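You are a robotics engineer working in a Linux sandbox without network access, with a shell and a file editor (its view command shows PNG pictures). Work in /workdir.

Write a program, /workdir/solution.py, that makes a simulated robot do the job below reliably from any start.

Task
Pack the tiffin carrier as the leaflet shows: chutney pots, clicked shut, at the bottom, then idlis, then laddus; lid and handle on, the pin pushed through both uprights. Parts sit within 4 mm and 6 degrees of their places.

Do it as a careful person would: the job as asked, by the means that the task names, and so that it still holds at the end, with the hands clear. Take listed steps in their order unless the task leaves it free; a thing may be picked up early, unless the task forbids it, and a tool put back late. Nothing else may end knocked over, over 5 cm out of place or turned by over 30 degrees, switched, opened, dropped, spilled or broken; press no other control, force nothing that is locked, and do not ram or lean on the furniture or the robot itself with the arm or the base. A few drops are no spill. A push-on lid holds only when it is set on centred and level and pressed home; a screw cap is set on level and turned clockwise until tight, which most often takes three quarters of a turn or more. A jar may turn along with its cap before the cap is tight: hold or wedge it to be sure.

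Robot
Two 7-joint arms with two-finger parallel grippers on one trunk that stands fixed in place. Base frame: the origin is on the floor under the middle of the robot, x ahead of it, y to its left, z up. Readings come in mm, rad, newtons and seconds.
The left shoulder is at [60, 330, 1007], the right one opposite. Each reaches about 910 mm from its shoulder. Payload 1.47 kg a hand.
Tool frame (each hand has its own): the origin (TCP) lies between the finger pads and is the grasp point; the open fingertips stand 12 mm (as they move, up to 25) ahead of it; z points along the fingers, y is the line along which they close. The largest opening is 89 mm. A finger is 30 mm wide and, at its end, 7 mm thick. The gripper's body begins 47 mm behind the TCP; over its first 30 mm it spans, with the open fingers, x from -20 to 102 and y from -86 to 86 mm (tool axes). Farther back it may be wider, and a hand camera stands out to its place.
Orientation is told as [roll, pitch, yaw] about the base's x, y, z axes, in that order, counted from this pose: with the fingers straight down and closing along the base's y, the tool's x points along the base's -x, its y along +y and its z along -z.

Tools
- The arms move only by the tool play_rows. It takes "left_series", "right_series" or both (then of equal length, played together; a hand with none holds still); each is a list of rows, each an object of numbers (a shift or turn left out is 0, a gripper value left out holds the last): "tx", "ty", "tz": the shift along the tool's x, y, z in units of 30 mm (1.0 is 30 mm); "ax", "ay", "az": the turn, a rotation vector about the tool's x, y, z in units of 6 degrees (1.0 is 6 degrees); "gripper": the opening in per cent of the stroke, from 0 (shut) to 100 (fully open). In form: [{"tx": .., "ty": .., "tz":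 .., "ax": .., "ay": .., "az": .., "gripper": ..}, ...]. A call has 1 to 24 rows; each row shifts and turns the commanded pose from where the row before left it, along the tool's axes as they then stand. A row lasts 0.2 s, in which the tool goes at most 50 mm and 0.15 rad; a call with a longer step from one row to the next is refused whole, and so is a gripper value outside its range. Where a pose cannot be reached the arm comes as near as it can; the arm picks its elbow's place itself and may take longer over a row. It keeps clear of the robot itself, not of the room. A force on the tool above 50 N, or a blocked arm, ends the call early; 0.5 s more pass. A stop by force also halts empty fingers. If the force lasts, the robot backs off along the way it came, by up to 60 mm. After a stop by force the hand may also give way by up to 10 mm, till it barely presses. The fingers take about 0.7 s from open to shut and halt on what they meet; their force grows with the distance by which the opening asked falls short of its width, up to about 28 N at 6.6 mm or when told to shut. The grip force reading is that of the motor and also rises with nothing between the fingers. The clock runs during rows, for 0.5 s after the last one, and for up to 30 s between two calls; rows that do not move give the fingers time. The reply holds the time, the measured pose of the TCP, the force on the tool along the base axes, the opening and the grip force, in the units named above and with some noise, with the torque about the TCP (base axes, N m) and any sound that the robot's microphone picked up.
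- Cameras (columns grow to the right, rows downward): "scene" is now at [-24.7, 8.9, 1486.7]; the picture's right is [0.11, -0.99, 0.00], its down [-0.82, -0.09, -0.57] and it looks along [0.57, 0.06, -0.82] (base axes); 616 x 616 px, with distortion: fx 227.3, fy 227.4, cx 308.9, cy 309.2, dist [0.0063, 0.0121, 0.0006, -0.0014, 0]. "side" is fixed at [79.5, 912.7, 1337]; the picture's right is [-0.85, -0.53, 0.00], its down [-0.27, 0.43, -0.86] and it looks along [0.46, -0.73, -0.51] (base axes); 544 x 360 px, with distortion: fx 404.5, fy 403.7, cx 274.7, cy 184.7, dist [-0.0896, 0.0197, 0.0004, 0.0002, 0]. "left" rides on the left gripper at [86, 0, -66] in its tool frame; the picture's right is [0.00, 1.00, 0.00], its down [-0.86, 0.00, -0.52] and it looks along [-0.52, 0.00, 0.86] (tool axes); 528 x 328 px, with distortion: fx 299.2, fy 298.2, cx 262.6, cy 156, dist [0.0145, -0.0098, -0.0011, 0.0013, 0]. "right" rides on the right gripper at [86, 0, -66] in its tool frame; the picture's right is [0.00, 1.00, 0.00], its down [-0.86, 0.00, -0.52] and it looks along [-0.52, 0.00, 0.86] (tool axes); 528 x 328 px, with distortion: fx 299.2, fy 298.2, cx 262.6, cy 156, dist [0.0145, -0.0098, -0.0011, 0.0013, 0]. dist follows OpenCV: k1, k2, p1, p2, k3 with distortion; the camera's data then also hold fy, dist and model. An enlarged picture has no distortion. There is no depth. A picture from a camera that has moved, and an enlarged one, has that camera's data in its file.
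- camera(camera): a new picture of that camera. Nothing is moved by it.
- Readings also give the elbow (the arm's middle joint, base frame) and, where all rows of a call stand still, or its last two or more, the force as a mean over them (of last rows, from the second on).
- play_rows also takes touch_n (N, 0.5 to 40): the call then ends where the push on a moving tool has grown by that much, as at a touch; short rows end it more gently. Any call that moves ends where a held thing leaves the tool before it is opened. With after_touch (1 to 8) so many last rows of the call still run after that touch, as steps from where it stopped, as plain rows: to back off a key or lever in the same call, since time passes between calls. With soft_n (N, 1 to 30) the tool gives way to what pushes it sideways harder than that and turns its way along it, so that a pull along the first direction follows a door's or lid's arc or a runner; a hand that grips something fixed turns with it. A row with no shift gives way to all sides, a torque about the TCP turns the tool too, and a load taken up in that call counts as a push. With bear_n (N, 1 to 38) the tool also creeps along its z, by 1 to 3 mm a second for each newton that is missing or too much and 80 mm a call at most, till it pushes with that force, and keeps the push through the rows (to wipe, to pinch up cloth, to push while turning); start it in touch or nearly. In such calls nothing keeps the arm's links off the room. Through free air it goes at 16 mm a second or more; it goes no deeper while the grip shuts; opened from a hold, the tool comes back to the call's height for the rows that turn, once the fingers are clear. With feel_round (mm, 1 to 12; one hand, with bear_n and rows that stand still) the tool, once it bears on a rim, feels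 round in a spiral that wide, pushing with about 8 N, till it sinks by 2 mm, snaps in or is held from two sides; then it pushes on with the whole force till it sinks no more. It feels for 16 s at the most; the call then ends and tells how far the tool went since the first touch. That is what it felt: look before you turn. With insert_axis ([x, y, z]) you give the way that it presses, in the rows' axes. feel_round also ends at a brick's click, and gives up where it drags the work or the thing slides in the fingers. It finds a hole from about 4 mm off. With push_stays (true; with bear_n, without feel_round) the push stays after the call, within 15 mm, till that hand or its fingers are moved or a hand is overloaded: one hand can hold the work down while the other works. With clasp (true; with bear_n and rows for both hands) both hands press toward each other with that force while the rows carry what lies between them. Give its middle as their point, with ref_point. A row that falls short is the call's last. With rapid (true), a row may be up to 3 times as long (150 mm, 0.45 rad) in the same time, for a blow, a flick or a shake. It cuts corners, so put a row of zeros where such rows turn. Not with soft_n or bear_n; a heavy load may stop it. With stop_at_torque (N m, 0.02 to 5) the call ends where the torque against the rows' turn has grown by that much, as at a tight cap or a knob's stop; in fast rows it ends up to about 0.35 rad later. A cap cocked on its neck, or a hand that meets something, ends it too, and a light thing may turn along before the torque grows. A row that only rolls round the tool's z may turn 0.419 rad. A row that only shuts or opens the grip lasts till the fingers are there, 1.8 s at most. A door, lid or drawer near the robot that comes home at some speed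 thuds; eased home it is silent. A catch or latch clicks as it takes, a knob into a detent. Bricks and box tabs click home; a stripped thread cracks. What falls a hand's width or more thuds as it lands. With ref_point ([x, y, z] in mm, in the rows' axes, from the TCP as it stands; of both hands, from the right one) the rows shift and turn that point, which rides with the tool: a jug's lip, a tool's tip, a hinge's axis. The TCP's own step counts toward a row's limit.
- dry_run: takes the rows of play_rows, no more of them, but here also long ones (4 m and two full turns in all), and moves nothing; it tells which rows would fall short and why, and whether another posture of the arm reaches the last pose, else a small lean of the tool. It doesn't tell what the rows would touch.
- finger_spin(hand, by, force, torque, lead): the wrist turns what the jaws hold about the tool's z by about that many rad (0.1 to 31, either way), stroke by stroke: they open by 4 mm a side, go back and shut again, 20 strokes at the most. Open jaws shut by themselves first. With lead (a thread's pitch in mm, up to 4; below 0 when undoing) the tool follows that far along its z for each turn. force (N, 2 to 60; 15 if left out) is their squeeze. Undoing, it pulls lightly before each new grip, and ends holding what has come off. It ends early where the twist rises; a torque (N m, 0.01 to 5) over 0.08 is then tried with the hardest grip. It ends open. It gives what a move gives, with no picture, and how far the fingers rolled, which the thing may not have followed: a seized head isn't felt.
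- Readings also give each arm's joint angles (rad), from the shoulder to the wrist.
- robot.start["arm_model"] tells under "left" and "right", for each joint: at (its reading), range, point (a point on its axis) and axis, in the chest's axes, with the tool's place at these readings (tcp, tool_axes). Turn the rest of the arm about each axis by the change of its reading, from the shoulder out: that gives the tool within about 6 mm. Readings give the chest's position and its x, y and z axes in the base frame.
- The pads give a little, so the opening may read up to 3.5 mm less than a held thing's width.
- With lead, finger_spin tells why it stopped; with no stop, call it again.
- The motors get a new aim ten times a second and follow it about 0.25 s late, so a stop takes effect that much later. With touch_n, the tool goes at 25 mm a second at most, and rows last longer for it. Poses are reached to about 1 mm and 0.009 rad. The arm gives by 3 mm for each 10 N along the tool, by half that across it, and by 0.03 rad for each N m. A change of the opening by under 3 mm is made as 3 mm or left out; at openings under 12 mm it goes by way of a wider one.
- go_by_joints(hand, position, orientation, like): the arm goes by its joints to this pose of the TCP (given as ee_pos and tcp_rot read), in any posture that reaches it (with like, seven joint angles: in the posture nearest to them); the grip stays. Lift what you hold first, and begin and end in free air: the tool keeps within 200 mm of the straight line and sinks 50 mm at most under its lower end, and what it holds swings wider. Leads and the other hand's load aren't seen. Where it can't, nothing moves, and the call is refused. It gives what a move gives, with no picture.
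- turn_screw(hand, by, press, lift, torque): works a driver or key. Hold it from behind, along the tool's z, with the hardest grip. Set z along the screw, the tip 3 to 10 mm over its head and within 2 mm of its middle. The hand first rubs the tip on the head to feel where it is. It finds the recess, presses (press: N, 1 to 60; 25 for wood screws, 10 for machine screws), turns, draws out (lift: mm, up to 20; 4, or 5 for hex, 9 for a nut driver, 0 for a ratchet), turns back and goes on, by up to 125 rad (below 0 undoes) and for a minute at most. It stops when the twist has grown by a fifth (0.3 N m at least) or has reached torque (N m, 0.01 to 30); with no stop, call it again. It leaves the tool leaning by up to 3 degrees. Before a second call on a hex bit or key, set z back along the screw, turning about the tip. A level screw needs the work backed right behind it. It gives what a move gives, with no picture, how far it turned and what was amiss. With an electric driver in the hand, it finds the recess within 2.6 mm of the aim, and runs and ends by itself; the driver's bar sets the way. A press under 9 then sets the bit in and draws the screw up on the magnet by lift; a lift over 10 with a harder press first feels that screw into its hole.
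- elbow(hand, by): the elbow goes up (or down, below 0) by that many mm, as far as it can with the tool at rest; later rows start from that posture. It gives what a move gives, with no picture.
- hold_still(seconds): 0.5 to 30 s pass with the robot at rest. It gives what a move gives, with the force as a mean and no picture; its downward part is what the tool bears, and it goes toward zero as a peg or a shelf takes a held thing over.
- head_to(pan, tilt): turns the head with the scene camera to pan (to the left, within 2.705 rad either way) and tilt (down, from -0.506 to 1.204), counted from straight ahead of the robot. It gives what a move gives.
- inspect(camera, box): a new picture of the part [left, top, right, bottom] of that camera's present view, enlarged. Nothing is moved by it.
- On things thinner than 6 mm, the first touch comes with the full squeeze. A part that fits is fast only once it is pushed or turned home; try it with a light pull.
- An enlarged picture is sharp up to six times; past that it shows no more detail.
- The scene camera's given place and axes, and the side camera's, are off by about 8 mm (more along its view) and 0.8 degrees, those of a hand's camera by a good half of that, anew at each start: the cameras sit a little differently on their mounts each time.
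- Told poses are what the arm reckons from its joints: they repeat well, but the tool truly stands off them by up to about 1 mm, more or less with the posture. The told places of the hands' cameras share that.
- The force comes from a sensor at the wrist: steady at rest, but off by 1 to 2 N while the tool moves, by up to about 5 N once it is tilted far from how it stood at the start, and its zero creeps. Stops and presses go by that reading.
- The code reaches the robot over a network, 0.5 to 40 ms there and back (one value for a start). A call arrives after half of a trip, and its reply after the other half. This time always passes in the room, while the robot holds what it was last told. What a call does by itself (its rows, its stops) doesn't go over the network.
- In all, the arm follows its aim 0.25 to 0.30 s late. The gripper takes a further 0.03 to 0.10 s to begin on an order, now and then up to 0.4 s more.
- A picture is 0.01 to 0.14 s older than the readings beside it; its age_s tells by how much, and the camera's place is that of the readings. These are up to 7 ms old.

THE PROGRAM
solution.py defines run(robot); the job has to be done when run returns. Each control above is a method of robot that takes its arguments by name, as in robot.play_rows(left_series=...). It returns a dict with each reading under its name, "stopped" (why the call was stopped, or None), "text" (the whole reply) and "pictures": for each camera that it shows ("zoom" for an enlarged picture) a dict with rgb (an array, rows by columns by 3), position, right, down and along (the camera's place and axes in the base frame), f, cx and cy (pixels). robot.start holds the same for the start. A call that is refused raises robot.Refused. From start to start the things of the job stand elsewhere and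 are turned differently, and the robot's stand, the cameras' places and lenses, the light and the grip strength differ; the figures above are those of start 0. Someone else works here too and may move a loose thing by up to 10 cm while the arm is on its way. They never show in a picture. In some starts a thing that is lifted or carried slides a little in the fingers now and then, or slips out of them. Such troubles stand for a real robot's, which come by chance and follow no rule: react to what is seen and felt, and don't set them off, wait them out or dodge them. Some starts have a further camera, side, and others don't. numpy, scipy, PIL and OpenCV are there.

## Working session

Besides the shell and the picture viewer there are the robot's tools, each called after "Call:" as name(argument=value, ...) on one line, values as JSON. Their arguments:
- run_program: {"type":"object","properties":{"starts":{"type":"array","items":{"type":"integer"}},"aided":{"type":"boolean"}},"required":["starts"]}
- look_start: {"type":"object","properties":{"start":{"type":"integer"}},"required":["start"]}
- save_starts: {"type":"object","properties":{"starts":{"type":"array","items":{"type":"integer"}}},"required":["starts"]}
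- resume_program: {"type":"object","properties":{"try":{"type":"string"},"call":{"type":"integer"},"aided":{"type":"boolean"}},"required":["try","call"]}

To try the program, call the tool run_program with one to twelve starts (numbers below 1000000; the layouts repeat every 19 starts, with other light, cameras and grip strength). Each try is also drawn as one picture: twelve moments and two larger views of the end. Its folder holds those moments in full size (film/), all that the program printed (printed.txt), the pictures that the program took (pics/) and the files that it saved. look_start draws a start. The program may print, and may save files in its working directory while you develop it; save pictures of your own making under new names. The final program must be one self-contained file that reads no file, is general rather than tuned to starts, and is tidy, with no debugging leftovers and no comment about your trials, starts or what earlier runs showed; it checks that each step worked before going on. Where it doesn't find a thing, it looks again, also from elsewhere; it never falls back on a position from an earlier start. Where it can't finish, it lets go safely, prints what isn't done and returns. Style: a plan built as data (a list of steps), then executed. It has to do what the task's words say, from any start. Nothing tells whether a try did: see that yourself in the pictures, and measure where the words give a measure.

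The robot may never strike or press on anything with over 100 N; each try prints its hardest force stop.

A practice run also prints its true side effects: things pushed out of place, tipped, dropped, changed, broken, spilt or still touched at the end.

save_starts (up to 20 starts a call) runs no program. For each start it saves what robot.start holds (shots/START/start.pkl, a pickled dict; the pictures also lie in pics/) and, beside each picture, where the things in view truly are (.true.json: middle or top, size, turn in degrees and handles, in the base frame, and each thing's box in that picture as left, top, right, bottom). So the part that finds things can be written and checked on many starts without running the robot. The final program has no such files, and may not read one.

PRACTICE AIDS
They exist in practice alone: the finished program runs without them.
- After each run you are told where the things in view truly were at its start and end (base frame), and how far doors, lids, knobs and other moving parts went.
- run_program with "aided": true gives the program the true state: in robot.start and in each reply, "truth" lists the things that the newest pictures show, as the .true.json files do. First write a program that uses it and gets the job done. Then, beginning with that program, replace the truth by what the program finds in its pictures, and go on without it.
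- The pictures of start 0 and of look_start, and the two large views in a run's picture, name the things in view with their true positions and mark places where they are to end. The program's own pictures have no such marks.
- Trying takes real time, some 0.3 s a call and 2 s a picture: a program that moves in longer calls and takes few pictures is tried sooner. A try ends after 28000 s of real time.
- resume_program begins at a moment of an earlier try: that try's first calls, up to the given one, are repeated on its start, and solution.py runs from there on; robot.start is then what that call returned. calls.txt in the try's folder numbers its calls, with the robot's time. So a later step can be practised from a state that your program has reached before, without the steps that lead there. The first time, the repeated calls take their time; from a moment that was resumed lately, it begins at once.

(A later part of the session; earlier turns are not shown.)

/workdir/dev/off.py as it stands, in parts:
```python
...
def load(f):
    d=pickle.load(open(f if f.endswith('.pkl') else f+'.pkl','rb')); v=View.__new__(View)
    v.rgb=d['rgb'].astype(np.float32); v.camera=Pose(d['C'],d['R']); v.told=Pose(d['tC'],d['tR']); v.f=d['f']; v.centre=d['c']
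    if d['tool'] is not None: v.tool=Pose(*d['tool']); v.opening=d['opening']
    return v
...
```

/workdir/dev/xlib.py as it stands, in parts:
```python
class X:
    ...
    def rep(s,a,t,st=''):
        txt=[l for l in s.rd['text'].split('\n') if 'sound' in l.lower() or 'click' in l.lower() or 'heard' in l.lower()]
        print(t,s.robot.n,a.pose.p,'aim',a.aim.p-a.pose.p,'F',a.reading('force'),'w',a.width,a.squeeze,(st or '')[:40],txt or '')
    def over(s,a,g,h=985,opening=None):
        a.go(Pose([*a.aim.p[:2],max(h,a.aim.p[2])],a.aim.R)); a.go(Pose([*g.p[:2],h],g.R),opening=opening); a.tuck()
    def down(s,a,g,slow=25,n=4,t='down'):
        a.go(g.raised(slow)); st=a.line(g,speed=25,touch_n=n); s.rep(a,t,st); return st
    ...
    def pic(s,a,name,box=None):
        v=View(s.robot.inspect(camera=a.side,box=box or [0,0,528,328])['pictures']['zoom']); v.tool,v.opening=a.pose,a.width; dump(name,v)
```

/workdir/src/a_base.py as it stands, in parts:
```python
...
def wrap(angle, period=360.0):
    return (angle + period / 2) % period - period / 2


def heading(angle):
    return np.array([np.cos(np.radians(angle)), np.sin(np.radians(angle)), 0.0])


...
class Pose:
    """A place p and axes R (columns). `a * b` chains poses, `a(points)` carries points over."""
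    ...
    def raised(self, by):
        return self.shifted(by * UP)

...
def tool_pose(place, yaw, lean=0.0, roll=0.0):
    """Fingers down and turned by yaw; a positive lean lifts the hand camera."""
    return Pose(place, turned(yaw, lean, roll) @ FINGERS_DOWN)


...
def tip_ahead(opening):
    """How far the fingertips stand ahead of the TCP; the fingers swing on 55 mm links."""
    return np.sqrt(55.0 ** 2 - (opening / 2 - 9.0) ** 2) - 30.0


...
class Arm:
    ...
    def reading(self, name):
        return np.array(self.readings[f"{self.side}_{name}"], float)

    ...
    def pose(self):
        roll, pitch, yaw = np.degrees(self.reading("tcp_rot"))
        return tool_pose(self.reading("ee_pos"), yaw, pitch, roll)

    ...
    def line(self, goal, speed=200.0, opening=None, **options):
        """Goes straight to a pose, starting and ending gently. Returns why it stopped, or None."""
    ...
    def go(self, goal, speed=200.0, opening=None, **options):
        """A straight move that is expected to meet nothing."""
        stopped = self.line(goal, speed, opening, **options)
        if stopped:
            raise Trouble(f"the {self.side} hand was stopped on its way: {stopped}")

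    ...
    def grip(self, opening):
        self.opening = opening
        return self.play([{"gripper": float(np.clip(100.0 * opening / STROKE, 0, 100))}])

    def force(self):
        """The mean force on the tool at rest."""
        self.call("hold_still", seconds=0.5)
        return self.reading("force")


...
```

View /workdir/start0/pics/000_scene.png

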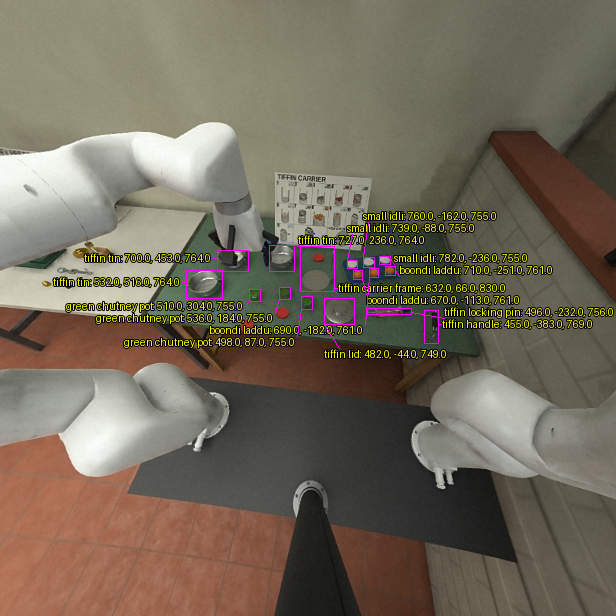

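```bash
cd /workdir; tail -12 runs/014_start0/log.txt; tail -15 runs/014_start0/printed.txt; ls runs/014_start0 runs/014_start0/film runs/013_start20; python3 -c "
import json
d=json.load(open('shots/0/pics/000_scene.true.json'))
for t in (d if isinstance(d,list) else d['things']): print(t)
"
```

```text
59 play_rows l 9 {} t 95.2 [450.2, 340.6, 1049.2] [179.9   0.   -0.1] F [-0.2, -0.1, 0.4] w 30.0 0.2 q [ 17 -18 -16 121  -5  76   3] 
60 inspect {'camera': 'side', 'box': [0, 0, 544, 360]}
61 inspect {'camera': 'side', 'box': [0, 0, 544, 360]}
62 play_rows r 1 {} t 96.0 [420.1, -340.6, 1049.7] [179.7  -0.3  -0.3] F [0.1, -0.3, 0.3] w 48.4 0.1 q [ -1 -23   0 126   0  78  -1] 
63 play_rows r 14 {} t 99.4 [734.9, -89.4, 860.0] [-164.2    9.8    0.1] F [0.0, -0.1, 0.9] w 57.1 0.1 q [15 49  8 65 -9 56  8] 
64 play_rows r 2 {} t 100.3 [734.5, -89.3, 795.1] [-164.2    9.8    0.1] F [0.2, 0.0, 0.7] w 57.1 0.1 q [15 54  8 68 -9 49  9] 
65 play_rows r 7 {'touch_n': 4} t 102.3 [735.0, -88.8, 770.8] [-164.2    9.9    0. ] F [0.2, -0.2, 0.3] w 57.1 0.0 q [15 56  8 68 -9 47  9] 
66 play_rows r 1 {} t 103.2 [735.0, -88.8, 770.8] [-164.3    9.9   -0.5] F [0.3, -0.1, 0.2] w 50.4 0.0 q [15 56  8 68 -9 46  8] 
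67 play_rows r 1 {} t 104.5 [735.0, -88.9, 770.9] [-164.3   10.    -0.4] F [0.3, -0.2, 0.6] w 47.5 0.6 q [15 56  8 68 -9 46  8] 
68 play_rows r 1 {} t 105.8 [735.0, -88.9, 770.9] [-164.3   10.    -0.4] F [0.0, -0.1, 0.4] w 50.4 0.1 q [15 56  8 68 -9 46  8] 
69 play_rows r 1 {} t 106.7 [735.1, -88.8, 771.3] [-164.3   10.    -0.5] F [-0.6, -0.4, 2.3] w 44.9 21.8 q [15 56  8 68 -9 46  8] 
70 play_rows r 2 {} t 107.5 [734.7, -89.4, 815.5] [-164.3   10.1   -0.5] F [0.6, 0.0, 0.3] w 45.6 0.5 q [14 52  8 68 -8 50  8] ['stopped in row 2 (right hand): the held thing left the tool; the commanded pose is now the measured one']
   ask 46.2 44.9 21.8
Traceback (most recent call last):
  File "solution.py", line 489, in run
    for P,az,lean,pl in (([739,-88],90,0,10),([760,-162],210,5,12),([782,-236],330,5,15)): food(P,48,1.3,az,lean,pl,1,29.3,4)
                                                                                           ~~~~^^^^^^^^^^^^^^^^^^^^^^^^^^^^^^
  File "solution.py", line 487, in food
    R.go(R.aim.raised(50)); yaw=fy+az+180; p=tool_pose(F+r*heading(fy+az)+[0,0,8+44*level]+off(yaw,lean),yaw,lean)
    ~~~~^^^^^^^^^^^^^^^^^^
  File "solution.py", line 230, in go
    raise Trouble(f"the {self.side} hand was stopped on its way: {stopped}")
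<run_path>.Trouble: the right hand was stopped on its way: stopped in row 2 (right hand): the held thing left the tool; the commanded pose is now the measured one
runs/013_start20:
again_left.jpg
again_left.pkl
again_right.jpg
again_right.pkl
cal_left_1.jpg
cal_left_1.pkl
cal_left_2.jpg
cal_left_2.pkl
cal_left_3.jpg
cal_left_3.pkl
cal_left_4.jpg
cal_left_4.pkl
cal_left_5.jpg
cal_left_5.pkl
cal_left_6.jpg
cal_left_6.pkl
cal_right_1.jpg
cal_right_1.pkl
cal_right_2.jpg
cal_right_2.pkl
cal_right_3.jpg
cal_right_3.pkl
cal_right_4.jpg
cal_right_4.pkl
cal_right_5.jpg
cal_right_5.pkl
cal_right_6.jpg
cal_right_6.pkl
calls.txt
film
film.png
fin_left.jpg
fin_left.pkl
fin_right.jpg
fin_right.pkl
frame.jpg
frame.pkl
handle.jpg
handle.pkl
head0.jpg
head0.pkl
head1.jpg
head1.pkl
head2.jpg
head2.pkl
lid.jpg
lid.pkl
log.txt
pics
pin.jpg
pin.pkl
pot.jpg
pot.pkl
printed.txt
solution.py
tin.jpg
tin.pkl
truth.pkl

runs/014_start0:
back.jpg
back.pkl
calls.txt
film
film.png
log.txt
pics
printed.txt
solution.py

runs/014_start0/film:
00_0s.png
01_12s.png
02_18s.png
03_32s.png
04_45s.png
05_51s.png
06_62s.png
07_70s.png
08_82s.png
09_92s.png
10_99s.png
11_108s.png
{'name': 'tiffin carrier frame', 'centre': [632.0, 66.0, 830.0], 'size': [127.0, 120.0, 180.0], 'yaw': -94.0, 'tilt': 0, 'foot_top_z': [740.0, 920.0], 'box': [300, 246, 334, 291]}
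{'name': 'tiffin tin', 'centre': [727.0, 236.0, 764.0], 'size': [134.0, 118.0, 48.0], 'yaw': -114.0, 'tilt': 0, 'foot_top_z': [740.0, 788.0], 'box': [269, 245, 294, 271]}
{'name': 'tiffin tin', 'centre': [700.0, 453.0, 764.0], 'size': [134.0, 118.0, 48.0], 'yaw': -94.0, 'tilt': 0, 'foot_top_z': [740.0, 788.0], 'box': [217, 250, 248, 271]}
{'name': 'tiffin tin', 'centre': [532.0, 516.0, 764.0], 'size': [134.0, 118.0, 48.0], 'yaw': 103.0, 'tilt': 0, 'foot_top_z': [740.0, 788.0], 'box': [186, 270, 222, 298]}
{'name': 'green chutney pot', 'centre': [510.0, 304.0, 755.0], 'size': [44.0, 44.0, 30.0], 'yaw': 73.0, 'tilt': 0, 'foot_top_z': [740.0, 770.0], 'box': [249, 289, 260, 301]}
{'name': 'small idli', 'centre': [739.0, -88.0, 755.0], 'size': [48.0, 46.0, 22.0], 'yaw': -74.0, 'tilt': 0, 'foot_top_z': [744.0, 766.0], 'box': [347, 260, 357, 268]}
{'name': 'boondi laddu', 'centre': [670.0, -113.0, 761.0], 'size': [38.0, 36.0, 34.0], 'yaw': -74.0, 'tilt': 0, 'foot_top_z': [744.0, 778.0], 'box': [353, 270, 362, 279]}
{'name': 'green chutney pot', 'centre': [536.0, 184.0, 755.0], 'size': [44.0, 44.0, 30.0], 'yaw': 71.0, 'tilt': 0, 'foot_top_z': [740.0, 770.0], 'box': [279, 287, 290, 299]}
{'name': 'small idli', 'centre': [760.0, -162.0, 755.0], 'size': [48.0, 46.0, 22.0], 'yaw': -74.0, 'tilt': 0, 'foot_top_z': [744.0, 766.0], 'box': [363, 257, 374, 267]}
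{'name': 'boondi laddu', 'centre': [690.0, -182.0, 761.0], 'size': [38.0, 36.0, 34.0], 'yaw': -74.0, 'tilt': 0, 'foot_top_z': [744.0, 778.0], 'box': [369, 268, 378, 277]}
{'name': 'green chutney pot', 'centre': [498.0, 87.0, 755.0], 'size': [44.0, 44.0, 30.0], 'yaw': -150.0, 'tilt': 0, 'foot_top_z': [740.0, 770.0], 'box': [301, 296, 312, 309]}
{'name': 'small idli', 'centre': [782.0, -236.0, 755.0], 'size': [48.0, 46.0, 22.0], 'yaw': -74.0, 'tilt': 0, 'foot_top_z': [744.0, 766.0], 'box': [379, 256, 390, 264]}
{'name': 'boondi laddu', 'centre': [710.0, -251.0, 761.0], 'size': [38.0, 36.0, 34.0], 'yaw': -74.0, 'tilt': 0, 'foot_top_z': [744.0, 778.0], 'box': [385, 266, 395, 275]}
{'name': 'tiffin lid', 'centre': [482.0, -44.0, 749.0], 'size': [117.0, 117.0, 19.0], 'yaw': 0.0, 'tilt': 0, 'foot_top_z': [740.0, 759.0], 'box': [324, 298, 354, 324]}
{'name': 'tiffin handle', 'centre': [455.0, -383.0, 769.0], 'size': [138.0, 30.0, 59.0], 'yaw': -8.0, 'tilt': 0, 'foot_top_z': [740.0, 799.0], 'box': [424, 310, 438, 343]}
{'name': 'tiffin locking pin', 'centre': [496.0, -232.0, 756.0], 'size': [16.0, 16.0, 174.0], 'yaw': -169.0, 'tilt': 90, 'foot_top_z': [748.0, 764.0], 'box': [367, 308, 411, 314]}
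```

```bash
cd /workdir; grep -l -i "ask\|idli" runs/*/printed.txt; grep -n -i -B1 -A12 "idli" runs/007_start0/printed.txt | head -60; grep -n -i -A14 "idli\|laddu" runs/009_start0/printed.txt | head -70; tail -5 runs/014_start0/calls.txt | cut -c1-250
```

```text
runs/004_start0/printed.txt
runs/014_start0/printed.txt
66 103.2 s play_rows
67 104.5 s play_rows
68 105.8 s play_rows
69 106.7 s play_rows
70 107.5 s play_rows
```

```bash
cd /workdir; cat > dev/x11.py <<'E'
def run(robot):
    x=X(robot); R=x.R; robot=x.robot
    def st(t):
        f=R.force(); print(t,'z %.1f'%R.pose.p[2],'w',R.width,'sq',R.squeeze,'F',f,'M',R.reading('moment')*100)
    def idli():
        robot.inspect(camera='right',box=[0,0,528,328]); print([ (t['centre'],t['size'],t['yaw'],t['tilt']) for t in robot.truth if 'idli' in t['name']][:1])
    st('start'); idli()
    for ask in (47.2,46.7,46.2):
        R.grip(ask+3.2); R.grip(ask); print('ask',ask,R.width,R.squeeze); st('  '); st('  ')
    x.pic(R,'held',[150,140,378,282]); idli()
    print(R.line(R.aim.raised(20),speed=30)); st('lift'); idli(); x.pic(R,'lifted',[150,140,378,282])
E
cat src/a_base.py dev/dbg.py dev/xlib.py dev/x11.py > solution.py
```

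```text
(no output)
```

Call:
resume_program(try="014_start0", call=65, aided=true)

```text
start 0: the program ran to its end; ended at 118 s after 20 calls; force stops 0; side effects: tiffin idli1 is still touched; picture: runs/015_start0/film.png
truly, at the start (base frame, mm): tiffin carrier frame middle [632.0, 66.0, 830.0], turned -94.0 degrees; tiffin tin middle [727.0, 236.0, 764.0], turned -114.0 degrees; tiffin tin middle [700.0, 453.0, 764.0], turned -94.0 degrees; tiffin tin middle [532.0, 516.0, 764.0], turned 103.0 degrees; green chutney pot middle [510.0, 304.0, 755.0], turned 73.0 degrees; small idli middle [739.0, -88.0, 755.0], turned -74.0 degrees; boondi laddu middle [670.0, -113.0, 761.0], turned -74.0 degrees; green chutney pot middle [536.0, 184.0, 755.0], turned 71.0 degrees; small idli middle [760.0, -162.0, 755.0], turned -74.0 degrees; boondi laddu middle [690.0, -182.0, 761.0], turned -74.0 degrees; green chutney pot middle [498.0, 87.0, 755.0], turned -150.0 degrees; small idli middle [782.0, -236.0, 755.0], turned -74.0 degrees; boondi laddu middle [710.0, -251.0, 761.0], turned -74.0 degrees; tiffin lid middle [482.0, -44.0, 749.0], turned 0.0 degrees; tiffin handle middle [455.0, -383.0, 769.0], turned -8.0 degrees; tiffin locking pin middle [496.0, -232.0, 756.0], turned -169.0 degrees
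truly, at the end (base frame, mm): tiffin carrier frame middle [599.0, 52.0, 830.0], turned -80.0 degrees; tiffin tin middle [727.0, 236.0, 764.0], turned -114.0 degrees; tiffin tin middle [599.0, 53.0, 812.0], turned -80.0 degrees; tiffin tin middle [598.0, 53.0, 768.0], turned 100.0 degrees; green chutney pot middle [510.0, 304.0, 755.0], turned 73.0 degrees; small idli middle [738.0, -87.0, 774.0], turned -74.0 degrees; boondi laddu middle [670.0, -113.0, 761.0], turned -74.0 degrees; green chutney pot middle [536.0, 184.0, 755.0], turned 71.0 degrees; small idli middle [760.0, -162.0, 755.0], turned -74.0 degrees; boondi laddu middle [690.0, -182.0, 761.0], turned -74.0 degrees; green chutney pot middle [498.0, 87.0, 755.0], turned -150.0 degrees; small idli middle [782.0, -236.0, 755.0], turned -74.0 degrees; boondi laddu middle [710.0, -251.0, 761.0], turned -74.0 degrees; tiffin lid middle [482.0, -44.0, 749.0], turned 0.0 degrees; tiffin handle middle [455.0, -383.0, 769.0], turned -8.0 degrees; tiffin locking pin middle [496.0, -232.0, 756.0], turned -169.0 degrees
start z 770.9 w 57.1 sq 0.0 F [ 0.  -0.1  0.4] M [ 1.  1. -1.]
[([739.0, -88.0, 755.0], [48.0, 46.0, 22.0], -74.0, 0)]
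ask 47.2 47.5 0.7
   z 771.0 w 47.5 sq 1.0 F [ 0.3 -0.2  0.5] M [ 0.  4. -1.]
   z 771.0 w 47.5 sq 0.4 F [ 0.3 -0.2  0.6] M [ 0.  4. -1.]
ask 46.7 47.2 1.4
   z 771.1 w 47.2 sq 1.1 F [ 0.1 -0.1  0.7] M [-1.  1. -1.]
   z 771.1 w 47.2 sq 1.4 F [ 0.2 -0.2  0.6] M [ 1.  2. -1.]
ask 46.2 47.2 1.6
   z 771.2 w 47.2 sq 2.0 F [ 0.1 -0.2  0.7] M [ 3.  3. -1.]
   z 771.2 w 47.2 sq 2.2 F [ 0.2 -0.1  0.6] M [ 0.  3. -1.]
[([739.0, -87.0, 755.0], [48.0, 46.0, 22.0], -74.0, 0)]
None
lift z 790.5 w 47.2 sq 2.2 F [ 0.2 -0.1  0. ] M [-1.  4. -1.]
[([738.0, -87.0, 774.0], [48.0, 46.0, 22.0], -74.0, 0)]
```

```bash
cd /workdir; cat > dev/x11.py <<'E'
def run(robot):
    x=X(robot); R=x.R; robot=x.robot
    def st(t):
        f=R.force(); print(t,'z %.1f'%R.pose.p[2],'w',R.width,'sq',R.squeeze,'F',f,'M',R.reading('moment')*100)
    for ask in (47.2,46.2,46.2,45.2,45.2,46.2,44.2,46.2):
        R.grip(ask+3.2); w=R.width; t=x.rd['t']; R.grip(ask); print('ask',ask,'from',w,'->',R.width,R.squeeze,'dt %.1f'%(x.rd['t']-t),R.reading('force')); st('  ')
    print(x.rd['text'])
E
cat src/a_base.py dev/dbg.py dev/xlib.py dev/x11.py > solution.py
```

```text
(no output)
```

Call:
resume_program(try="014_start0", call=65)

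```text
start 0: the program ran to its end; ended at 128 s after 24 calls; force stops 0; side effects: tiffin idli1 is still touched; picture: runs/016_start0/film.png
truly, at the start (base frame, mm): tiffin carrier frame middle [632.0, 66.0, 830.0], turned -94.0 degrees; tiffin tin middle [727.0, 236.0, 764.0], turned -114.0 degrees; tiffin tin middle [700.0, 453.0, 764.0], turned -94.0 degrees; tiffin tin middle [532.0, 516.0, 764.0], turned 103.0 degrees; green chutney pot middle [510.0, 304.0, 755.0], turned 73.0 degrees; small idli middle [739.0, -88.0, 755.0], turned -74.0 degrees; boondi laddu middle [670.0, -113.0, 761.0], turned -74.0 degrees; green chutney pot middle [536.0, 184.0, 755.0], turned 71.0 degrees; small idli middle [760.0, -162.0, 755.0], turned -74.0 degrees; boondi laddu middle [690.0, -182.0, 761.0], turned -74.0 degrees; green chutney pot middle [498.0, 87.0, 755.0], turned -150.0 degrees; small idli middle [782.0, -236.0, 755.0], turned -74.0 degrees; boondi laddu middle [710.0, -251.0, 761.0], turned -74.0 degrees; tiffin lid middle [482.0, -44.0, 749.0], turned 0.0 degrees; tiffin handle middle [455.0, -383.0, 769.0], turned -8.0 degrees; tiffin locking pin middle [496.0, -232.0, 756.0], turned -169.0 degrees
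truly, at the end (base frame, mm): tiffin carrier frame middle [599.0, 52.0, 830.0], turned -80.0 degrees; tiffin tin middle [727.0, 236.0, 764.0], turned -114.0 degrees; tiffin tin middle [599.0, 53.0, 812.0], turned -80.0 degrees; tiffin tin middle [598.0, 53.0, 768.0], turned 100.0 degrees; green chutney pot middle [510.0, 304.0, 755.0], turned 73.0 degrees; small idli middle [739.0, -87.0, 755.0], turned -74.0 degrees; boondi laddu middle [670.0, -113.0, 761.0], turned -74.0 degrees; green chutney pot middle [536.0, 184.0, 755.0], turned 71.0 degrees; small idli middle [760.0, -162.0, 755.0], turned -74.0 degrees; boondi laddu middle [690.0, -182.0, 761.0], turned -74.0 degrees; green chutney pot middle [498.0, 87.0, 755.0], turned -150.0 degrees; small idli middle [782.0, -236.0, 755.0], turned -74.0 degrees; boondi laddu middle [710.0, -251.0, 761.0], turned -74.0 degrees; tiffin lid middle [482.0, -44.0, 749.0], turned 0.0 degrees; tiffin handle middle [455.0, -383.0, 769.0], turned -8.0 degrees; tiffin locking pin middle [496.0, -232.0, 756.0], turned -169.0 degrees
ask 47.2 from 50.4 -> 47.5 0.3 dt 1.3 [ 0.3 -0.2  0.6]
   z 771.2 w 47.5 sq 0.9 F [0.1 0.  0.4] M [-2.  3. -1.]
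ask 46.2 from 50.4 -> 46.8 1.2 dt 1.7 [ 0.1 -0.3  0.2]
   z 770.2 w 46.8 sq 1.3 F [ 0.1 -0.4  0.2] M [4. 3. 0.]
ask 46.2 from 49.6 -> 46.8 1.0 dt 1.4 [ 0.2 -0.2  0.3]
   z 770.4 w 46.8 sq 1.3 F [ 0.2 -0.1  0.2] M [ 0.  4. -1.]
ask 45.2 from 46.8 -> 46.4 1.5 dt 1.3 [ 0.2 -0.2  0.3]
   z 771.1 w 46.4 sq 1.9 F [-0.2 -0.1  0.1] M [ 0. -1. -1.]
ask 45.2 from 49.2 -> 46.0 2.2 dt 0.7 [ 0.1 -0.2  0.5]
   z 771.2 w 46.0 sq 1.8 F [ 0.1 -0.2  0.8] M [ 0.  3. -1.]
ask 46.2 from 49.9 -> 46.4 1.1 dt 1.3 [ 0.1 -0.2  0.6]
   z 771.2 w 46.4 sq 0.5 F [ 0.2 -0.1  0.4] M [1. 4. 0.]
ask 44.2 from 46.4 -> 45.6 4.7 dt 0.7 [ 0.2 -0.2  0.6]
   z 771.4 w 45.6 sq 5.6 F [ 0.  -0.2  0.7] M [ 1.  3. -1.]
ask 46.2 from 49.2 -> 46.8 1.5 dt 0.7 [ 0.  -0.4  0.5]
   z 771.4 w 46.8 sq 1.4 F [0.1 0.  0.5] M [ 0.  3. -1.]
t: 127.7
left_ee_pos: [450.5, 340.4, 1049.3]
left_tcp_rot: [-0.002, -0.003, 3.14]
left_force: [0.3, 0.0, 0.0]
left_mean force: [0.16, -0.02, 0.09]
left_moment: [-0.01, 0.04, 0.01]
left_width: 30.0
left_gripper_force: 0.0
left_joint angles: [0.291, -0.311, -0.274, 2.108, -0.086, 1.337, 0.051]
left_elbow: [23.8, 356.2, 1301.0]
right_ee_pos: [734.7, -89.0, 771.4]
right_tcp_rot: [-0.007, 0.173, -2.867]
right_force: [0.1, 0.0, 0.5]
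right_mean force: [0.12, -0.23, 0.56]
right_moment: [0.0, 0.03, -0.01]
right_width: 46.8
right_gripper_force: 1.4
right_joint angles: [0.257, 0.979, 0.136, 1.189, -0.159, 0.81, 0.148]
right_elbow: [321.1, -254.1, 1126.9]
chest position: [0.1, -0.1, 1007.0]
chest axes: [[1.0, 0.0, 0.0], [0.0, 1.0, 0.0], [0.0, 0.0, 1.0]]
head pan, tilt: [0.113, 0.963]
```

```bash
cd /workdir; cat > dev/x11.py <<'E'
def run(robot):
    x=X(robot); R=x.R; robot=x.robot
    print(R.width,R.squeeze,R.reading('force'))
    def st(t):
        f=R.force(); print(t,'z %.1f'%R.pose.p[2],'w',R.width,'sq',R.squeeze,'F',f,'M',R.reading('moment')*100)
    st('a'); st('b'); st('c'); x.pic(R,'held',[150,140,378,282])
    print(R.line(R.aim.raised(20),speed=30)); st('lift');  x.pic(R,'lifted',[150,140,378,282])
E
cat src/a_base.py dev/dbg.py dev/xlib.py dev/x11.py > solution.py; cat runs/004_start0/printed.txt | cut -c1-200 | tail -40
```

```text
weigh [0.0, -0.2, 0.6] [0.02, 0.01, 0.0] 36.8 4.5
grip right 41.0 41.2 0.0 [0.1, -0.5, 0.2]
grip right 35.0 36.0 9.4 [0.0, -0.2, 0.4]
weigh [-0.1, -0.3, 0.3] [0.02, 0.01, 0.0] 36.0 3.5
move right [ 666.1 -114.1  802.1] err [ 0.  -0.9 -0.3] 0.17 F [0.1, -0.1, -0.1] w 36.0 t 71.6
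weigh [-0.1, -0.1, -0.2] [0.0, 0.0, 0.0] 36.0 3.2
move right [ 666.1 -114.1  772.1] err [ 0.2 -0.5  0.8] 0.17 F [-0.1, -0.3, -0.3] w 36.0 t 73.9
grip right 60 59.5 0.0 [-0.1, 0.0, 0.3]
move right [ 666.1 -114.1  872.1] err [ 0.   0.7 -0.5] 0.17 F [0.3, -0.3, -0.2] w 59.5 t 76.0
grip right 60 59.5 0.1 [0.3, -0.1, 0.2]
move right [735.1 -89.1 872.1] err [-0.2  0.3 -0.3] 0.56 F [0.1, -0.4, 0.1] w 59.5 t 77.8
move right [735.1 -89.1 772.1] err [ 0.  -0.2  1. ] 0.46 F [0.1, -0.3, 0.6] w 59.5 t 79.0
weigh [0.2, -0.3, 0.4] [0.03, 0.05, 0.0] 59.5 0.1
grip right 57.0 56.4 0.0 [0.2, -0.1, 0.3]
grip right 51.0 50.4 0.2 [0.3, -0.3, 0.2]
weigh [0.3, -0.4, 0.3] [0.04, 0.06, 0.0] 50.4 0.0
grip right 56.0 55.6 0.2 [0.2, -0.4, 0.3]
grip right 50.0 49.6 0.1 [0.2, -0.3, 0.3]
weigh [0.3, -0.1, 0.4] [0.0, 0.05, 0.0] 49.6 0.0
grip right 55.0 54.4 0.0 [0.3, -0.2, 0.4]
grip right 49.0 48.4 0.0 [0.3, -0.2, 0.2]
weigh [0.3, -0.1, 0.4] [0.0, 0.06, -0.01] 48.4 0.1
grip right 54.0 53.5 0.1 [0.1, -0.2, 0.2]
grip right 48.0 48.0 0.0 [0.1, -0.3, 0.4]
weigh [0.2, -0.2, 0.5] [0.02, 0.05, 0.0] 48.0 0.4
grip right 53.0 52.8 0.1 [0.2, -0.2, 0.1]
grip right 47.0 47.5 1.0 [0.1, -0.1, 0.4]
weigh [0.4, -0.4, 0.3] [0.04, 0.06, 0.0] 47.5 1.6
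grip right 52.0 52.4 0.0 [0.3, -0.3, 0.3]
grip right 46.0 47.2 3.6 [0.2, -0.3, 0.3]
   >> stopped in row 1 (right hand): the held thing left the tool; the commanded pose is now the measured one ['stopped in row 1 (right hand): the held thing left the tool; the commanded pose is now t
weigh [0.3, -0.3, 0.3] [0.03, 0.07, 0.0] 46.8 2.6
grip right 51.0 50.9 0.1 [0.4, -0.2, 0.3]
grip right 45.0 46.4 4.2 [0.1, -0.3, 0.6]
weigh [0.2, 0.0, 1.0] [-0.01, 0.05, -0.01] 46.4 4.0
move right [735.1 -89.1 802.1] err [ 0.1 -0.1 -0.3] 0.15 F [0.0, -0.1, 0.0] w 46.4 t 105.3
weigh [0.2, -0.2, 0.0] [0.02, 0.04, -0.01] 46.4 4.0
move right [735.1 -89.1 772.1] err [-0.8 -0.2 -0.5] 0.15 F [0.2, 0.1, 0.3] w 46.4 t 107.9
grip right 60 60.0 0.1 [0.2, -0.4, 0.4]
move right [735.1 -89.1 872.1] err [-0.6 -0.  -0. ] 0.45 F [0.0, -0.1, 0.4] w 60.0 t 110.0
```

Call:
resume_program(try="014_start0", call=69)

```text
start 0: the program ran to its end; ended at 111 s after 7 calls; force stops 0; side effects: none; picture: runs/017_start0/film.png
truly, at the start (base frame, mm): tiffin carrier frame middle [632.0, 66.0, 830.0], turned -94.0 degrees; tiffin tin middle [727.0, 236.0, 764.0], turned -114.0 degrees; tiffin tin middle [700.0, 453.0, 764.0], turned -94.0 degrees; tiffin tin middle [532.0, 516.0, 764.0], turned 103.0 degrees; green chutney pot middle [510.0, 304.0, 755.0], turned 73.0 degrees; small idli middle [739.0, -88.0, 755.0], turned -74.0 degrees; boondi laddu middle [670.0, -113.0, 761.0], turned -74.0 degrees; green chutney pot middle [536.0, 184.0, 755.0], turned 71.0 degrees; small idli middle [760.0, -162.0, 755.0], turned -74.0 degrees; boondi laddu middle [690.0, -182.0, 761.0], turned -74.0 degrees; green chutney pot middle [498.0, 87.0, 755.0], turned -150.0 degrees; small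 idli middle [782.0, -236.0, 755.0], turned -74.0 degrees; boondi laddu middle [710.0, -251.0, 761.0], turned -74.0 degrees; tiffin lid middle [482.0, -44.0, 749.0], turned 0.0 degrees; tiffin handle middle [455.0, -383.0, 769.0], turned -8.0 degrees; tiffin locking pin middle [496.0, -232.0, 756.0], turned -169.0 degrees
truly, at the end (base frame, mm): tiffin carrier frame middle [599.0, 52.0, 830.0], turned -80.0 degrees; tiffin tin middle [727.0, 236.0, 764.0], turned -114.0 degrees; tiffin tin middle [599.0, 53.0, 812.0], turned -80.0 degrees; tiffin tin middle [598.0, 53.0, 768.0], turned 100.0 degrees; green chutney pot middle [510.0, 304.0, 755.0], turned 73.0 degrees; small idli middle [739.0, -87.0, 755.0], turned -74.0 degrees; boondi laddu middle [670.0, -113.0, 761.0], turned -74.0 degrees; green chutney pot middle [536.0, 184.0, 755.0], turned 71.0 degrees; small idli middle [760.0, -162.0, 755.0], turned -74.0 degrees; boondi laddu middle [690.0, -182.0, 761.0], turned -74.0 degrees; green chutney pot middle [498.0, 87.0, 755.0], turned -150.0 degrees; small idli middle [782.0, -236.0, 755.0], turned -74.0 degrees; boondi laddu middle [710.0, -251.0, 761.0], turned -74.0 degrees; tiffin lid middle [482.0, -44.0, 749.0], turned 0.0 degrees; tiffin handle middle [455.0, -383.0, 769.0], turned -8.0 degrees; tiffin locking pin middle [496.0, -232.0, 756.0], turned -169.0 degrees
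44.9 21.3 [-0.6 -0.4  2.3]
a z 770.5 w 48.0 sq 0.1 F [0.3 0.  0.3] M [-1.  7. -1.]
b z 770.6 w 48.0 sq 0.0 F [ 0.2 -0.1  0.3] M [-1.  5. -1.]
c z 770.6 w 48.0 sq 0.1 F [ 0.1 -0.3  0.3] M [2. 4. 0.]
stopped in row 1 (right hand): the held thing left the tool; the commanded pose is now the measured one
lift z 771.4 w 48.0 sq 0.2 F [ 0.2 -0.3  0.3] M [3. 5. 0.]
```

```bash
cd /workdir; cat > dev/x11.py <<'E'
def run(robot):
    x=X(robot); R=x.R; robot=x.robot
    def idli():
        robot.inspect(camera='right',box=[0,0,528,328]); print([ t for t in robot.truth if 'idli' in t['name']][:1])
    idli()
    for frm in (56,50.4):
      for ask in (47,46.5,46,45.5):
        out=[]
        for k in range(5):
            R.grip(frm); t=x.rd['t']; R.grip(ask); s='%.1f/%.1f(%.1f)'%(R.width,R.squeeze,x.rd['t']-t); R.force(); s+='>%.1f/%.1f'%(R.width,R.squeeze); out.append(s)
        print(frm,ask,' '.join(out))
    idli(); R.grip(56); x.pic(R,'after',[150,140,378,282])
E
cat src/a_base.py dev/dbg.py dev/xlib.py dev/x11.py > solution.py
```

```text
(no output)
```

Call:
resume_program(try="014_start0", call=69, aided=true)

```text
start 0: the program ran to its end; ended at 229 s after 124 calls; force stops 0; side effects: none; picture: runs/018_start0/film.png
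truly, at the start (base frame, mm): tiffin carrier frame middle [632.0, 66.0, 830.0], turned -94.0 degrees; tiffin tin middle [727.0, 236.0, 764.0], turned -114.0 degrees; tiffin tin middle [700.0, 453.0, 764.0], turned -94.0 degrees; tiffin tin middle [532.0, 516.0, 764.0], turned 103.0 degrees; green chutney pot middle [510.0, 304.0, 755.0], turned 73.0 degrees; small idli middle [739.0, -88.0, 755.0], turned -74.0 degrees; boondi laddu middle [670.0, -113.0, 761.0], turned -74.0 degrees; green chutney pot middle [536.0, 184.0, 755.0], turned 71.0 degrees; small idli middle [760.0, -162.0, 755.0], turned -74.0 degrees; boondi laddu middle [690.0, -182.0, 761.0], turned -74.0 degrees; green chutney pot middle [498.0, 87.0, 755.0], turned -150.0 degrees; small idli middle [782.0, -236.0, 755.0], turned -74.0 degrees; boondi laddu middle [710.0, -251.0, 761.0], turned -74.0 degrees; tiffin lid middle [482.0, -44.0, 749.0], turned 0.0 degrees; tiffin handle middle [455.0, -383.0, 769.0], turned -8.0 degrees; tiffin locking pin middle [496.0, -232.0, 756.0], turned -169.0 degrees
truly, at the end (base frame, mm): tiffin carrier frame middle [599.0, 52.0, 830.0], turned -80.0 degrees; tiffin tin middle [727.0, 236.0, 764.0], turned -114.0 degrees; tiffin tin middle [599.0, 53.0, 812.0], turned -80.0 degrees; tiffin tin middle [598.0, 53.0, 768.0], turned 100.0 degrees; green chutney pot middle [510.0, 304.0, 755.0], turned 73.0 degrees; small idli middle [740.0, -86.0, 755.0], turned -74.0 degrees; boondi laddu middle [670.0, -113.0, 761.0], turned -74.0 degrees; green chutney pot middle [536.0, 184.0, 755.0], turned 71.0 degrees; small idli middle [760.0, -162.0, 755.0], turned -74.0 degrees; boondi laddu middle [690.0, -182.0, 761.0], turned -74.0 degrees; green chutney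 pot middle [498.0, 87.0, 755.0], turned -150.0 degrees; small idli middle [782.0, -236.0, 755.0], turned -74.0 degrees; boondi laddu middle [710.0, -251.0, 761.0], turned -74.0 degrees; tiffin lid middle [482.0, -44.0, 749.0], turned 0.0 degrees; tiffin handle middle [455.0, -383.0, 769.0], turned -8.0 degrees; tiffin locking pin middle [496.0, -232.0, 756.0], turned -169.0 degrees
[{'name': 'small idli', 'centre': [739.0, -87.0, 755.0], 'size': [48.0, 46.0, 22.0], 'yaw': -74.0, 'tilt': 0, 'foot_top_z': [744.0, 766.0]}]
56 47 47.2/0.9(1.0)>47.2/0.4 47.5/0.4(1.0)>47.5/0.0 47.5/0.4(1.0)>47.5/0.2 47.5/0.2(1.0)>47.5/0.0 47.5/0.0(1.0)>47.5/0.1
56 46.5 47.2/0.8(1.0)>47.2/0.3 47.2/0.6(1.0)>47.2/1.5 46.8/1.9(1.0)>46.8/1.8 47.2/1.2(1.0)>47.2/1.3 46.8/2.2(1.0)>46.8/1.5
56 46 46.8/1.9(1.0)>46.8/2.1 44.4/19.9(1.0)>46.8/1.5 46.8/2.0(1.0)>46.8/2.4 46.8/1.6(1.8)>46.8/1.4 46.4/2.3(0.9)>46.4/2.6
56 45.5 46.4/2.7(1.0)>46.4/2.5 46.4/3.0(1.0)>46.4/2.6 46.4/2.1(1.0)>46.4/2.6 46.4/2.3(1.3)>46.4/2.8 46.4/3.2(0.9)>46.4/2.7
50.4 47 47.2/0.9(1.3)>47.2/0.5 47.2/0.6(1.3)>47.2/0.1 47.2/0.7(1.3)>47.2/0.2 47.2/0.2(1.3)>47.2/0.2 47.2/0.1(0.8)>47.2/0.0
50.4 46.5 46.8/1.5(1.3)>46.8/0.5 47.2/0.3(1.0)>47.2/0.7 46.8/1.0(0.7)>46.8/1.2 46.8/0.8(0.7)>47.2/0.6 47.2/0.7(0.7)>47.2/0.7
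50.4 46 46.4/1.5(1.7)>46.4/2.0 46.4/1.6(1.4)>46.8/1.0 46.8/1.3(1.5)>46.8/1.6 46.8/1.6(1.5)>46.8/1.8 46.4/1.7(1.4)>46.4/1.3
50.4 45.5 46.4/1.9(0.9)>46.4/2.2 46.4/2.4(0.7)>46.4/2.2 46.4/2.3(0.7)>46.4/2.6 45.1/8.7(0.7)>46.4/1.8 46.4/2.6(0.9)>46.4/2.8
[{'name': 'small idli', 'centre': [740.0, -86.0, 755.0], 'size': [48.0, 46.0, 22.0], 'yaw': -74.0, 'tilt': 0, 'foot_top_z': [744.0, 766.0]}]
```

```bash
cd /workdir; cat > dev/x11.py <<'E'
def run(robot):
    x=X(robot); R=x.R; robot=x.robot
    def idli():
        robot.inspect(camera='right',box=[0,0,528,328]); print([ t for t in robot.truth if 'idli' in t['name']][:1])
    def probe():
        out=[]
        for ask in (47,46,45.5):
            R.grip(56); R.grip(ask); R.force(); out.append('%.1f:%.1f/%.1f'%(ask,R.width,R.squeeze))
        print('   probe',' '.join(out))
    probe(); R.grip(56); x.pic(R,'before',[150,140,378,282])
    for ask in (45,44,43,42,0):
        R.grip(56); R.grip(ask); s='%.1f/%.1f'%(R.width,R.squeeze); R.force(); R.force(); print(ask,s,R.width,R.squeeze); probe()
    idli(); R.grip(56); x.pic(R,'after',[150,140,378,282])
E
cat src/a_base.py dev/dbg.py dev/xlib.py dev/x11.py > solution.py
```

```text
(no output)
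```

Call:
resume_program(try="014_start0", call=65, aided=true)

```text
start 0: the program ran to its end; ended at 179 s after 79 calls; force stops 0; side effects: tiffin idli1 broken; picture: runs/019_start0/film.png
truly, at the start (base frame, mm): tiffin carrier frame middle [632.0, 66.0, 830.0], turned -94.0 degrees; tiffin tin middle [727.0, 236.0, 764.0], turned -114.0 degrees; tiffin tin middle [700.0, 453.0, 764.0], turned -94.0 degrees; tiffin tin middle [532.0, 516.0, 764.0], turned 103.0 degrees; green chutney pot middle [510.0, 304.0, 755.0], turned 73.0 degrees; small idli middle [739.0, -88.0, 755.0], turned -74.0 degrees; boondi laddu middle [670.0, -113.0, 761.0], turned -74.0 degrees; green chutney pot middle [536.0, 184.0, 755.0], turned 71.0 degrees; small idli middle [760.0, -162.0, 755.0], turned -74.0 degrees; boondi laddu middle [690.0, -182.0, 761.0], turned -74.0 degrees; green chutney pot middle [498.0, 87.0, 755.0], turned -150.0 degrees; small idli middle [782.0, -236.0, 755.0], turned -74.0 degrees; boondi laddu middle [710.0, -251.0, 761.0], turned -74.0 degrees; tiffin lid middle [482.0, -44.0, 749.0], turned 0.0 degrees; tiffin handle middle [455.0, -383.0, 769.0], turned -8.0 degrees; tiffin locking pin middle [496.0, -232.0, 756.0], turned -169.0 degrees
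truly, at the end (base frame, mm): tiffin carrier frame middle [599.0, 52.0, 830.0], turned -80.0 degrees; tiffin tin middle [727.0, 236.0, 764.0], turned -114.0 degrees; tiffin tin middle [599.0, 53.0, 812.0], turned -80.0 degrees; tiffin tin middle [598.0, 53.0, 768.0], turned 100.0 degrees; green chutney pot middle [510.0, 304.0, 755.0], turned 73.0 degrees; small idli middle [740.0, -87.0, 755.0], turned -74.0 degrees; boondi laddu middle [670.0, -113.0, 761.0], turned -74.0 degrees; green chutney pot middle [536.0, 184.0, 755.0], turned 71.0 degrees; small idli middle [760.0, -162.0, 755.0], turned -74.0 degrees; boondi laddu middle [690.0, -182.0, 761.0], turned -74.0 degrees; green chutney pot middle [498.0, 87.0, 755.0], turned -150.0 degrees; small idli middle [782.0, -236.0, 755.0], turned -74.0 degrees; boondi laddu middle [710.0, -251.0, 761.0], turned -74.0 degrees; tiffin lid middle [482.0, -44.0, 749.0], turned 0.0 degrees; tiffin handle middle [455.0, -383.0, 769.0], turned -8.0 degrees; tiffin locking pin middle [496.0, -232.0, 756.0], turned -169.0 degrees
   probe 47.0:47.5/0.9 46.0:46.8/3.1 45.5:46.8/2.8
45 46.4/4.1 46.4 3.9
   probe 47.0:47.5/1.0 46.0:46.4/4.1 45.5:46.8/3.6
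44 46.0/6.2 46.0 6.4
   probe 47.0:47.2/1.7 46.0:46.4/4.5 45.5:46.8/3.4
43 45.6/8.3 45.6 8.6
   probe 47.0:47.5/0.4 46.0:46.4/4.4 45.5:46.8/3.4
42 45.1/11.7 45.1 11.4
   probe 47.0:47.5/0.0 46.0:46.8/2.4 45.5:46.8/2.6
0 41.2/24.1 41.2 24.0
   probe 47.0:47.2/0.1 46.0:46.0/0.0 45.5:45.1/0.0
[{'name': 'small idli', 'centre': [740.0, -87.0, 755.0], 'size': [48.0, 46.0, 22.0], 'yaw': -74.0, 'tilt': 0, 'foot_top_z': [744.0, 766.0]}]
```

```bash
cd /workdir; cat > dev/x12.py <<'E'
def run(robot):
    x=X(robot); L,R=x.L,x.R; robot=x.robot
    def where(name,near=None):
        robot.inspect(camera='side',box=[0,0,544,360]); t=[t for t in robot.truth if name in t['name'].split()]
        if near is not None: t=[min(t,key=lambda t:np.linalg.norm(np.array(t['centre'])-near))]
        print('  *',name,[(a['centre'],a['yaw'],a['tilt'],a['foot_top_z']) for a in t]); return np.array([*t[0]['centre'][:2],740.]),wrap(t[0]['yaw']+90,180)-90
    F,fy=np.array([599,52.5,740.]),-80
    def tin(T,ty,level,F,fy,off=0):
        az=180+wrap(ty+90-180,180); g=tool_pose(np.array([*T,740])+57.3*heading(az)+[0,0,48],az-90)
        x.over(L,g,h=880,opening=30); x.down(L,g,slow=30); L.grip(0)
        L.go(L.aim.raised(60)); az=180+wrap(fy+90-180,180)
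        p=tool_pose(F+57.3*heading(az)+[off,0,52+44*level],az-90); L.go(Pose([L.aim.p[0]-60,L.aim.p[1],980],L.aim.R))
        x.over(L,p,h=980)
        x.down(L,Pose([*p.p[:2],max(915,p.p[2]+16)],p.R),slow=50,n=3,t='tips'); x.down(L,p.raised(-5),slow=17,n=5,t='seat')
        L.grip(22); x.over(L,p,h=970); where('tin',F+[0,0,28+44*level])
    def food(P,size,k,az,lean,plean,level,r,tipz,shift):
        w=size; off=lambda y,l: tool_pose([0,0,0],y,l)([0,0,-(tip_ahead(w)-7)])+[0,0,tipz+7]+shift*heading(y+180)
        g=tool_pose(np.array([*P,744])+off(196,plean),196,plean); x.over(R,g,h=860,opening=size+9); x.down(R,g,slow=25)
        ask=size-1.5
        for _ in range(4):
            R.grip(ask+5); R.grip(ask); R.force(); print('   ask',round(ask,1),R.width,R.squeeze)
            if R.squeeze>2.0: break
            ask-=np.clip((3.2-R.squeeze)/k,0.4,1.0)
        R.go(R.aim.raised(50)); yaw=fy+az+180; p=tool_pose(F+r*heading(fy+az)+[0,0,8+44*level]+off(yaw,lean),yaw,lean)
        R.go(Pose([R.aim.p[0]-70,R.aim.p[1]-20,965],R.aim.R)); x.over(R,p,h=965); x.pic(R,f'food{level}_{az}'); x.down(R,p.raised(-1),slow=45,n=2.5,t='seat'); R.grip(R.width+4); x.over(R,p,h=965); print('  want',(F+r*heading(fy+az))[:2])
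    R.go(R.aim.raised(50))
    for P,az,lean,pl in (([739,-88],90,0,10),([760,-162],210,4,12),([782,-236],330,4,15)): food(P,48,2,az,lean,pl,1,29.3,6,-2)
    x.pic(R,'idlis'); x.over(R,tool_pose([450,-300,0],180)); where('idli'); F,fy=where('frame'); fy=-90+wrap(fy+90,180)
    tin([727,236],-114,2,F,fy); L.go(tool_pose([450,340,1050],180))
    for P,az,lean,pl in (([670,-113],90,0,0),([690,-182],210,0,0),([710,-251],330,0,8)): food(P,38,3.5,az,lean,pl,2,24,10,4)
    x.pic(R,'laddus'); x.over(R,tool_pose([450,-300,0],180)); where('laddu'); F,fy=where('frame'); fy=-90+wrap(fy+90,180)
    g=tool_pose([482,-44,740+11.5+tip_ahead(48)],fy+270); x.over(R,g,h=965,opening=66); x.down(R,g,slow=15); R.grip(0); x.rep(R,'lid')
    p=tool_pose(F+[0,0,137+11.5+tip_ahead(48)],fy+270); x.over(R,p,h=975); x.pic(R,'lid_hover'); x.down(R,p.raised(-6),slow=52,n=4,t='seat'); R.grip(60); x.over(R,p); where('lid')
    g=tool_pose([455,-383,740+50+8],172); x.over(R,g,opening=40); x.down(R,g,slow=40); R.grip(0); x.rep(R,'handle')
    F,fy=where('frame'); fy=-90+wrap(fy+90,180)
    p=tool_pose(F+[0,0,156+58],fy+180); x.over(R,p,h=1000); x.pic(R,'handle_hover'); x.down(R,p.raised(-5),slow=35,n=4,t='seat'); R.grip(45); x.over(R,p,h=1020); where('handle')
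    d=heading(101); K=np.array([496,-232,756])-74.5*d; g=tool_pose(K+[0,0,12],101); x.over(R,g,h=1020,opening=36); x.down(R,g,slow=25); R.grip(0); x.rep(R,'pin'); R.go(R.aim.raised(40))
    F,fy=where('frame'); fy=-90+wrap(fy+90,180); at=lambda s: tool_pose(F+s*heading(fy)+[0,0,162.5+12],fy+180)
    R.go(at(240)); x.pic(R,'pin_hover'); where('pin')
    x.rep(R,'in',R.line(at(83),speed=25,touch_n=2.5)); R.grip(36); R.go(R.aim.raised(60)); where('pin'); where('frame')
    x.over(R,tool_pose(F-[60,0,0],180,10),h=1040); x.pic(R,'end')
E
cat src/a_base.py dev/dbg.py dev/xlib.py dev/x12.py > solution.py
```

```text
(no output)
```

Call:
resume_program(try="014_start0", call=65, aided=true)

```text
start 0: the program crashed; ended at 178 s after 61 calls; force stops 0; side effects: tiffin idli3 is still touched; picture: runs/020_start0/film.png
truly, at the start (base frame, mm): tiffin carrier frame middle [632.0, 66.0, 830.0], turned -94.0 degrees; tiffin tin middle [727.0, 236.0, 764.0], turned -114.0 degrees; tiffin tin middle [700.0, 453.0, 764.0], turned -94.0 degrees; tiffin tin middle [532.0, 516.0, 764.0], turned 103.0 degrees; green chutney pot middle [510.0, 304.0, 755.0], turned 73.0 degrees; small idli middle [739.0, -88.0, 755.0], turned -74.0 degrees; boondi laddu middle [670.0, -113.0, 761.0], turned -74.0 degrees; green chutney pot middle [536.0, 184.0, 755.0], turned 71.0 degrees; small idli middle [760.0, -162.0, 755.0], turned -74.0 degrees; boondi laddu middle [690.0, -182.0, 761.0], turned -74.0 degrees; green chutney pot middle [498.0, 87.0, 755.0], turned -150.0 degrees; small idli middle [782.0, -236.0, 755.0], turned -74.0 degrees; boondi laddu middle [710.0, -251.0, 761.0], turned -74.0 degrees; tiffin lid middle [482.0, -44.0, 749.0], turned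 0.0 degrees; tiffin handle middle [455.0, -383.0, 769.0], turned -8.0 degrees; tiffin locking pin middle [496.0, -232.0, 756.0], turned -169.0 degrees
truly, at the end (base frame, mm): tiffin carrier frame middle [605.0, 41.0, 830.0], turned -67.0 degrees; tiffin tin middle [727.0, 236.0, 764.0], turned -114.0 degrees; tiffin tin middle [605.0, 42.0, 812.0], turned -67.0 degrees; tiffin tin middle [605.0, 42.0, 768.0], turned 113.0 degrees; green chutney pot middle [510.0, 304.0, 755.0], turned 73.0 degrees; small idli middle [632.0, 54.0, 803.0], turned -66.0 degrees; boondi laddu middle [670.0, -113.0, 761.0], turned -74.0 degrees; green chutney pot middle [536.0, 184.0, 755.0], turned 71.0 degrees; small idli middle [585.0, 57.0, 803.0], turned 52.0 degrees; boondi laddu middle [690.0, -182.0, 761.0], turned -74.0 degrees; green chutney pot middle [498.0, 87.0, 755.0], turned -150.0 degrees; small idli middle [781.0, -236.0, 773.0], turned -74.0 degrees; boondi laddu middle [710.0, -251.0, 761.0], turned -74.0 degrees; tiffin lid middle [482.0, -44.0, 749.0], turned 0.0 degrees; tiffin handle middle [455.0, -383.0, 769.0], turned -8.0 degrees; tiffin locking pin middle [496.0, -232.0, 756.0], turned -169.0 degrees
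down 5 [734.  -89.2 771.9] aim [0. 0. 0.] F [0.4 0.1 0.5] w 57.1 0.0  
   ask 46.5 47.2 2.0
   ask 45.9 46.8 1.6
   ask 45.1 46.4 5.1
seat 21 [626.4  57.6 822.5] aim [0. 0. 0.] F [ 0.2  0.  -0.1] w 46.4 4.1 stopped in row 11 (right hand): the forc 
  want [627.9  57.6]
down 28 [ 753.9 -163.4  772.1] aim [0. 0. 0.] F [ 0.2 -0.2  0.3] w 56.9 0.1  
   ask 46.5 46.8 1.3
   ask 45.6 46.0 0.5
   ask 44.6 45.1 1.2
   ask 43.6 44.9 1.3
seat 47 [582.8  71.2 865.6] aim [0. 0. 0.] F [ 0.1 -0.8 -0.3] w 44.9 2.4 stopped in row 1 (right hand): the force 
  want [580.2  74.9]
down 54 [ 776.1 -237.8  772.5] aim [0. 0. 0.] F [ 0.3 -0.2  0.4] w 57.1 0.1  
   ask 46.5 47.2 1.4
   ask 45.6 46.0 4.2
Traceback (most recent call last):
  File "solution.py", line 481, in run
    for P,az,lean,pl in (([739,-88],90,0,10),([760,-162],210,4,12),([782,-236],330,4,15)): food(P,48,2,az,lean,pl,1,29.3,6,-2)
                                                                                           ~~~~^^^^^^^^^^^^^^^^^^^^^^^^^^^^^^^
  File "solution.py", line 478, in food
    R.go(R.aim.raised(50)); yaw=fy+az+180; p=tool_pose(F+r*heading(fy+az)+[0,0,8+44*level]+off(yaw,lean),yaw,lean)
    ~~~~^^^^^^^^^^^^^^^^^^
  File "solution.py", line 230, in go
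    raise Trouble(f"the {self.side} hand was stopped on its way: {stopped}")
<run_path>.Trouble: the right hand was stopped on its way: stopped in row 1 (right hand): the held thing left the tool; the commanded pose is now the measured one
```

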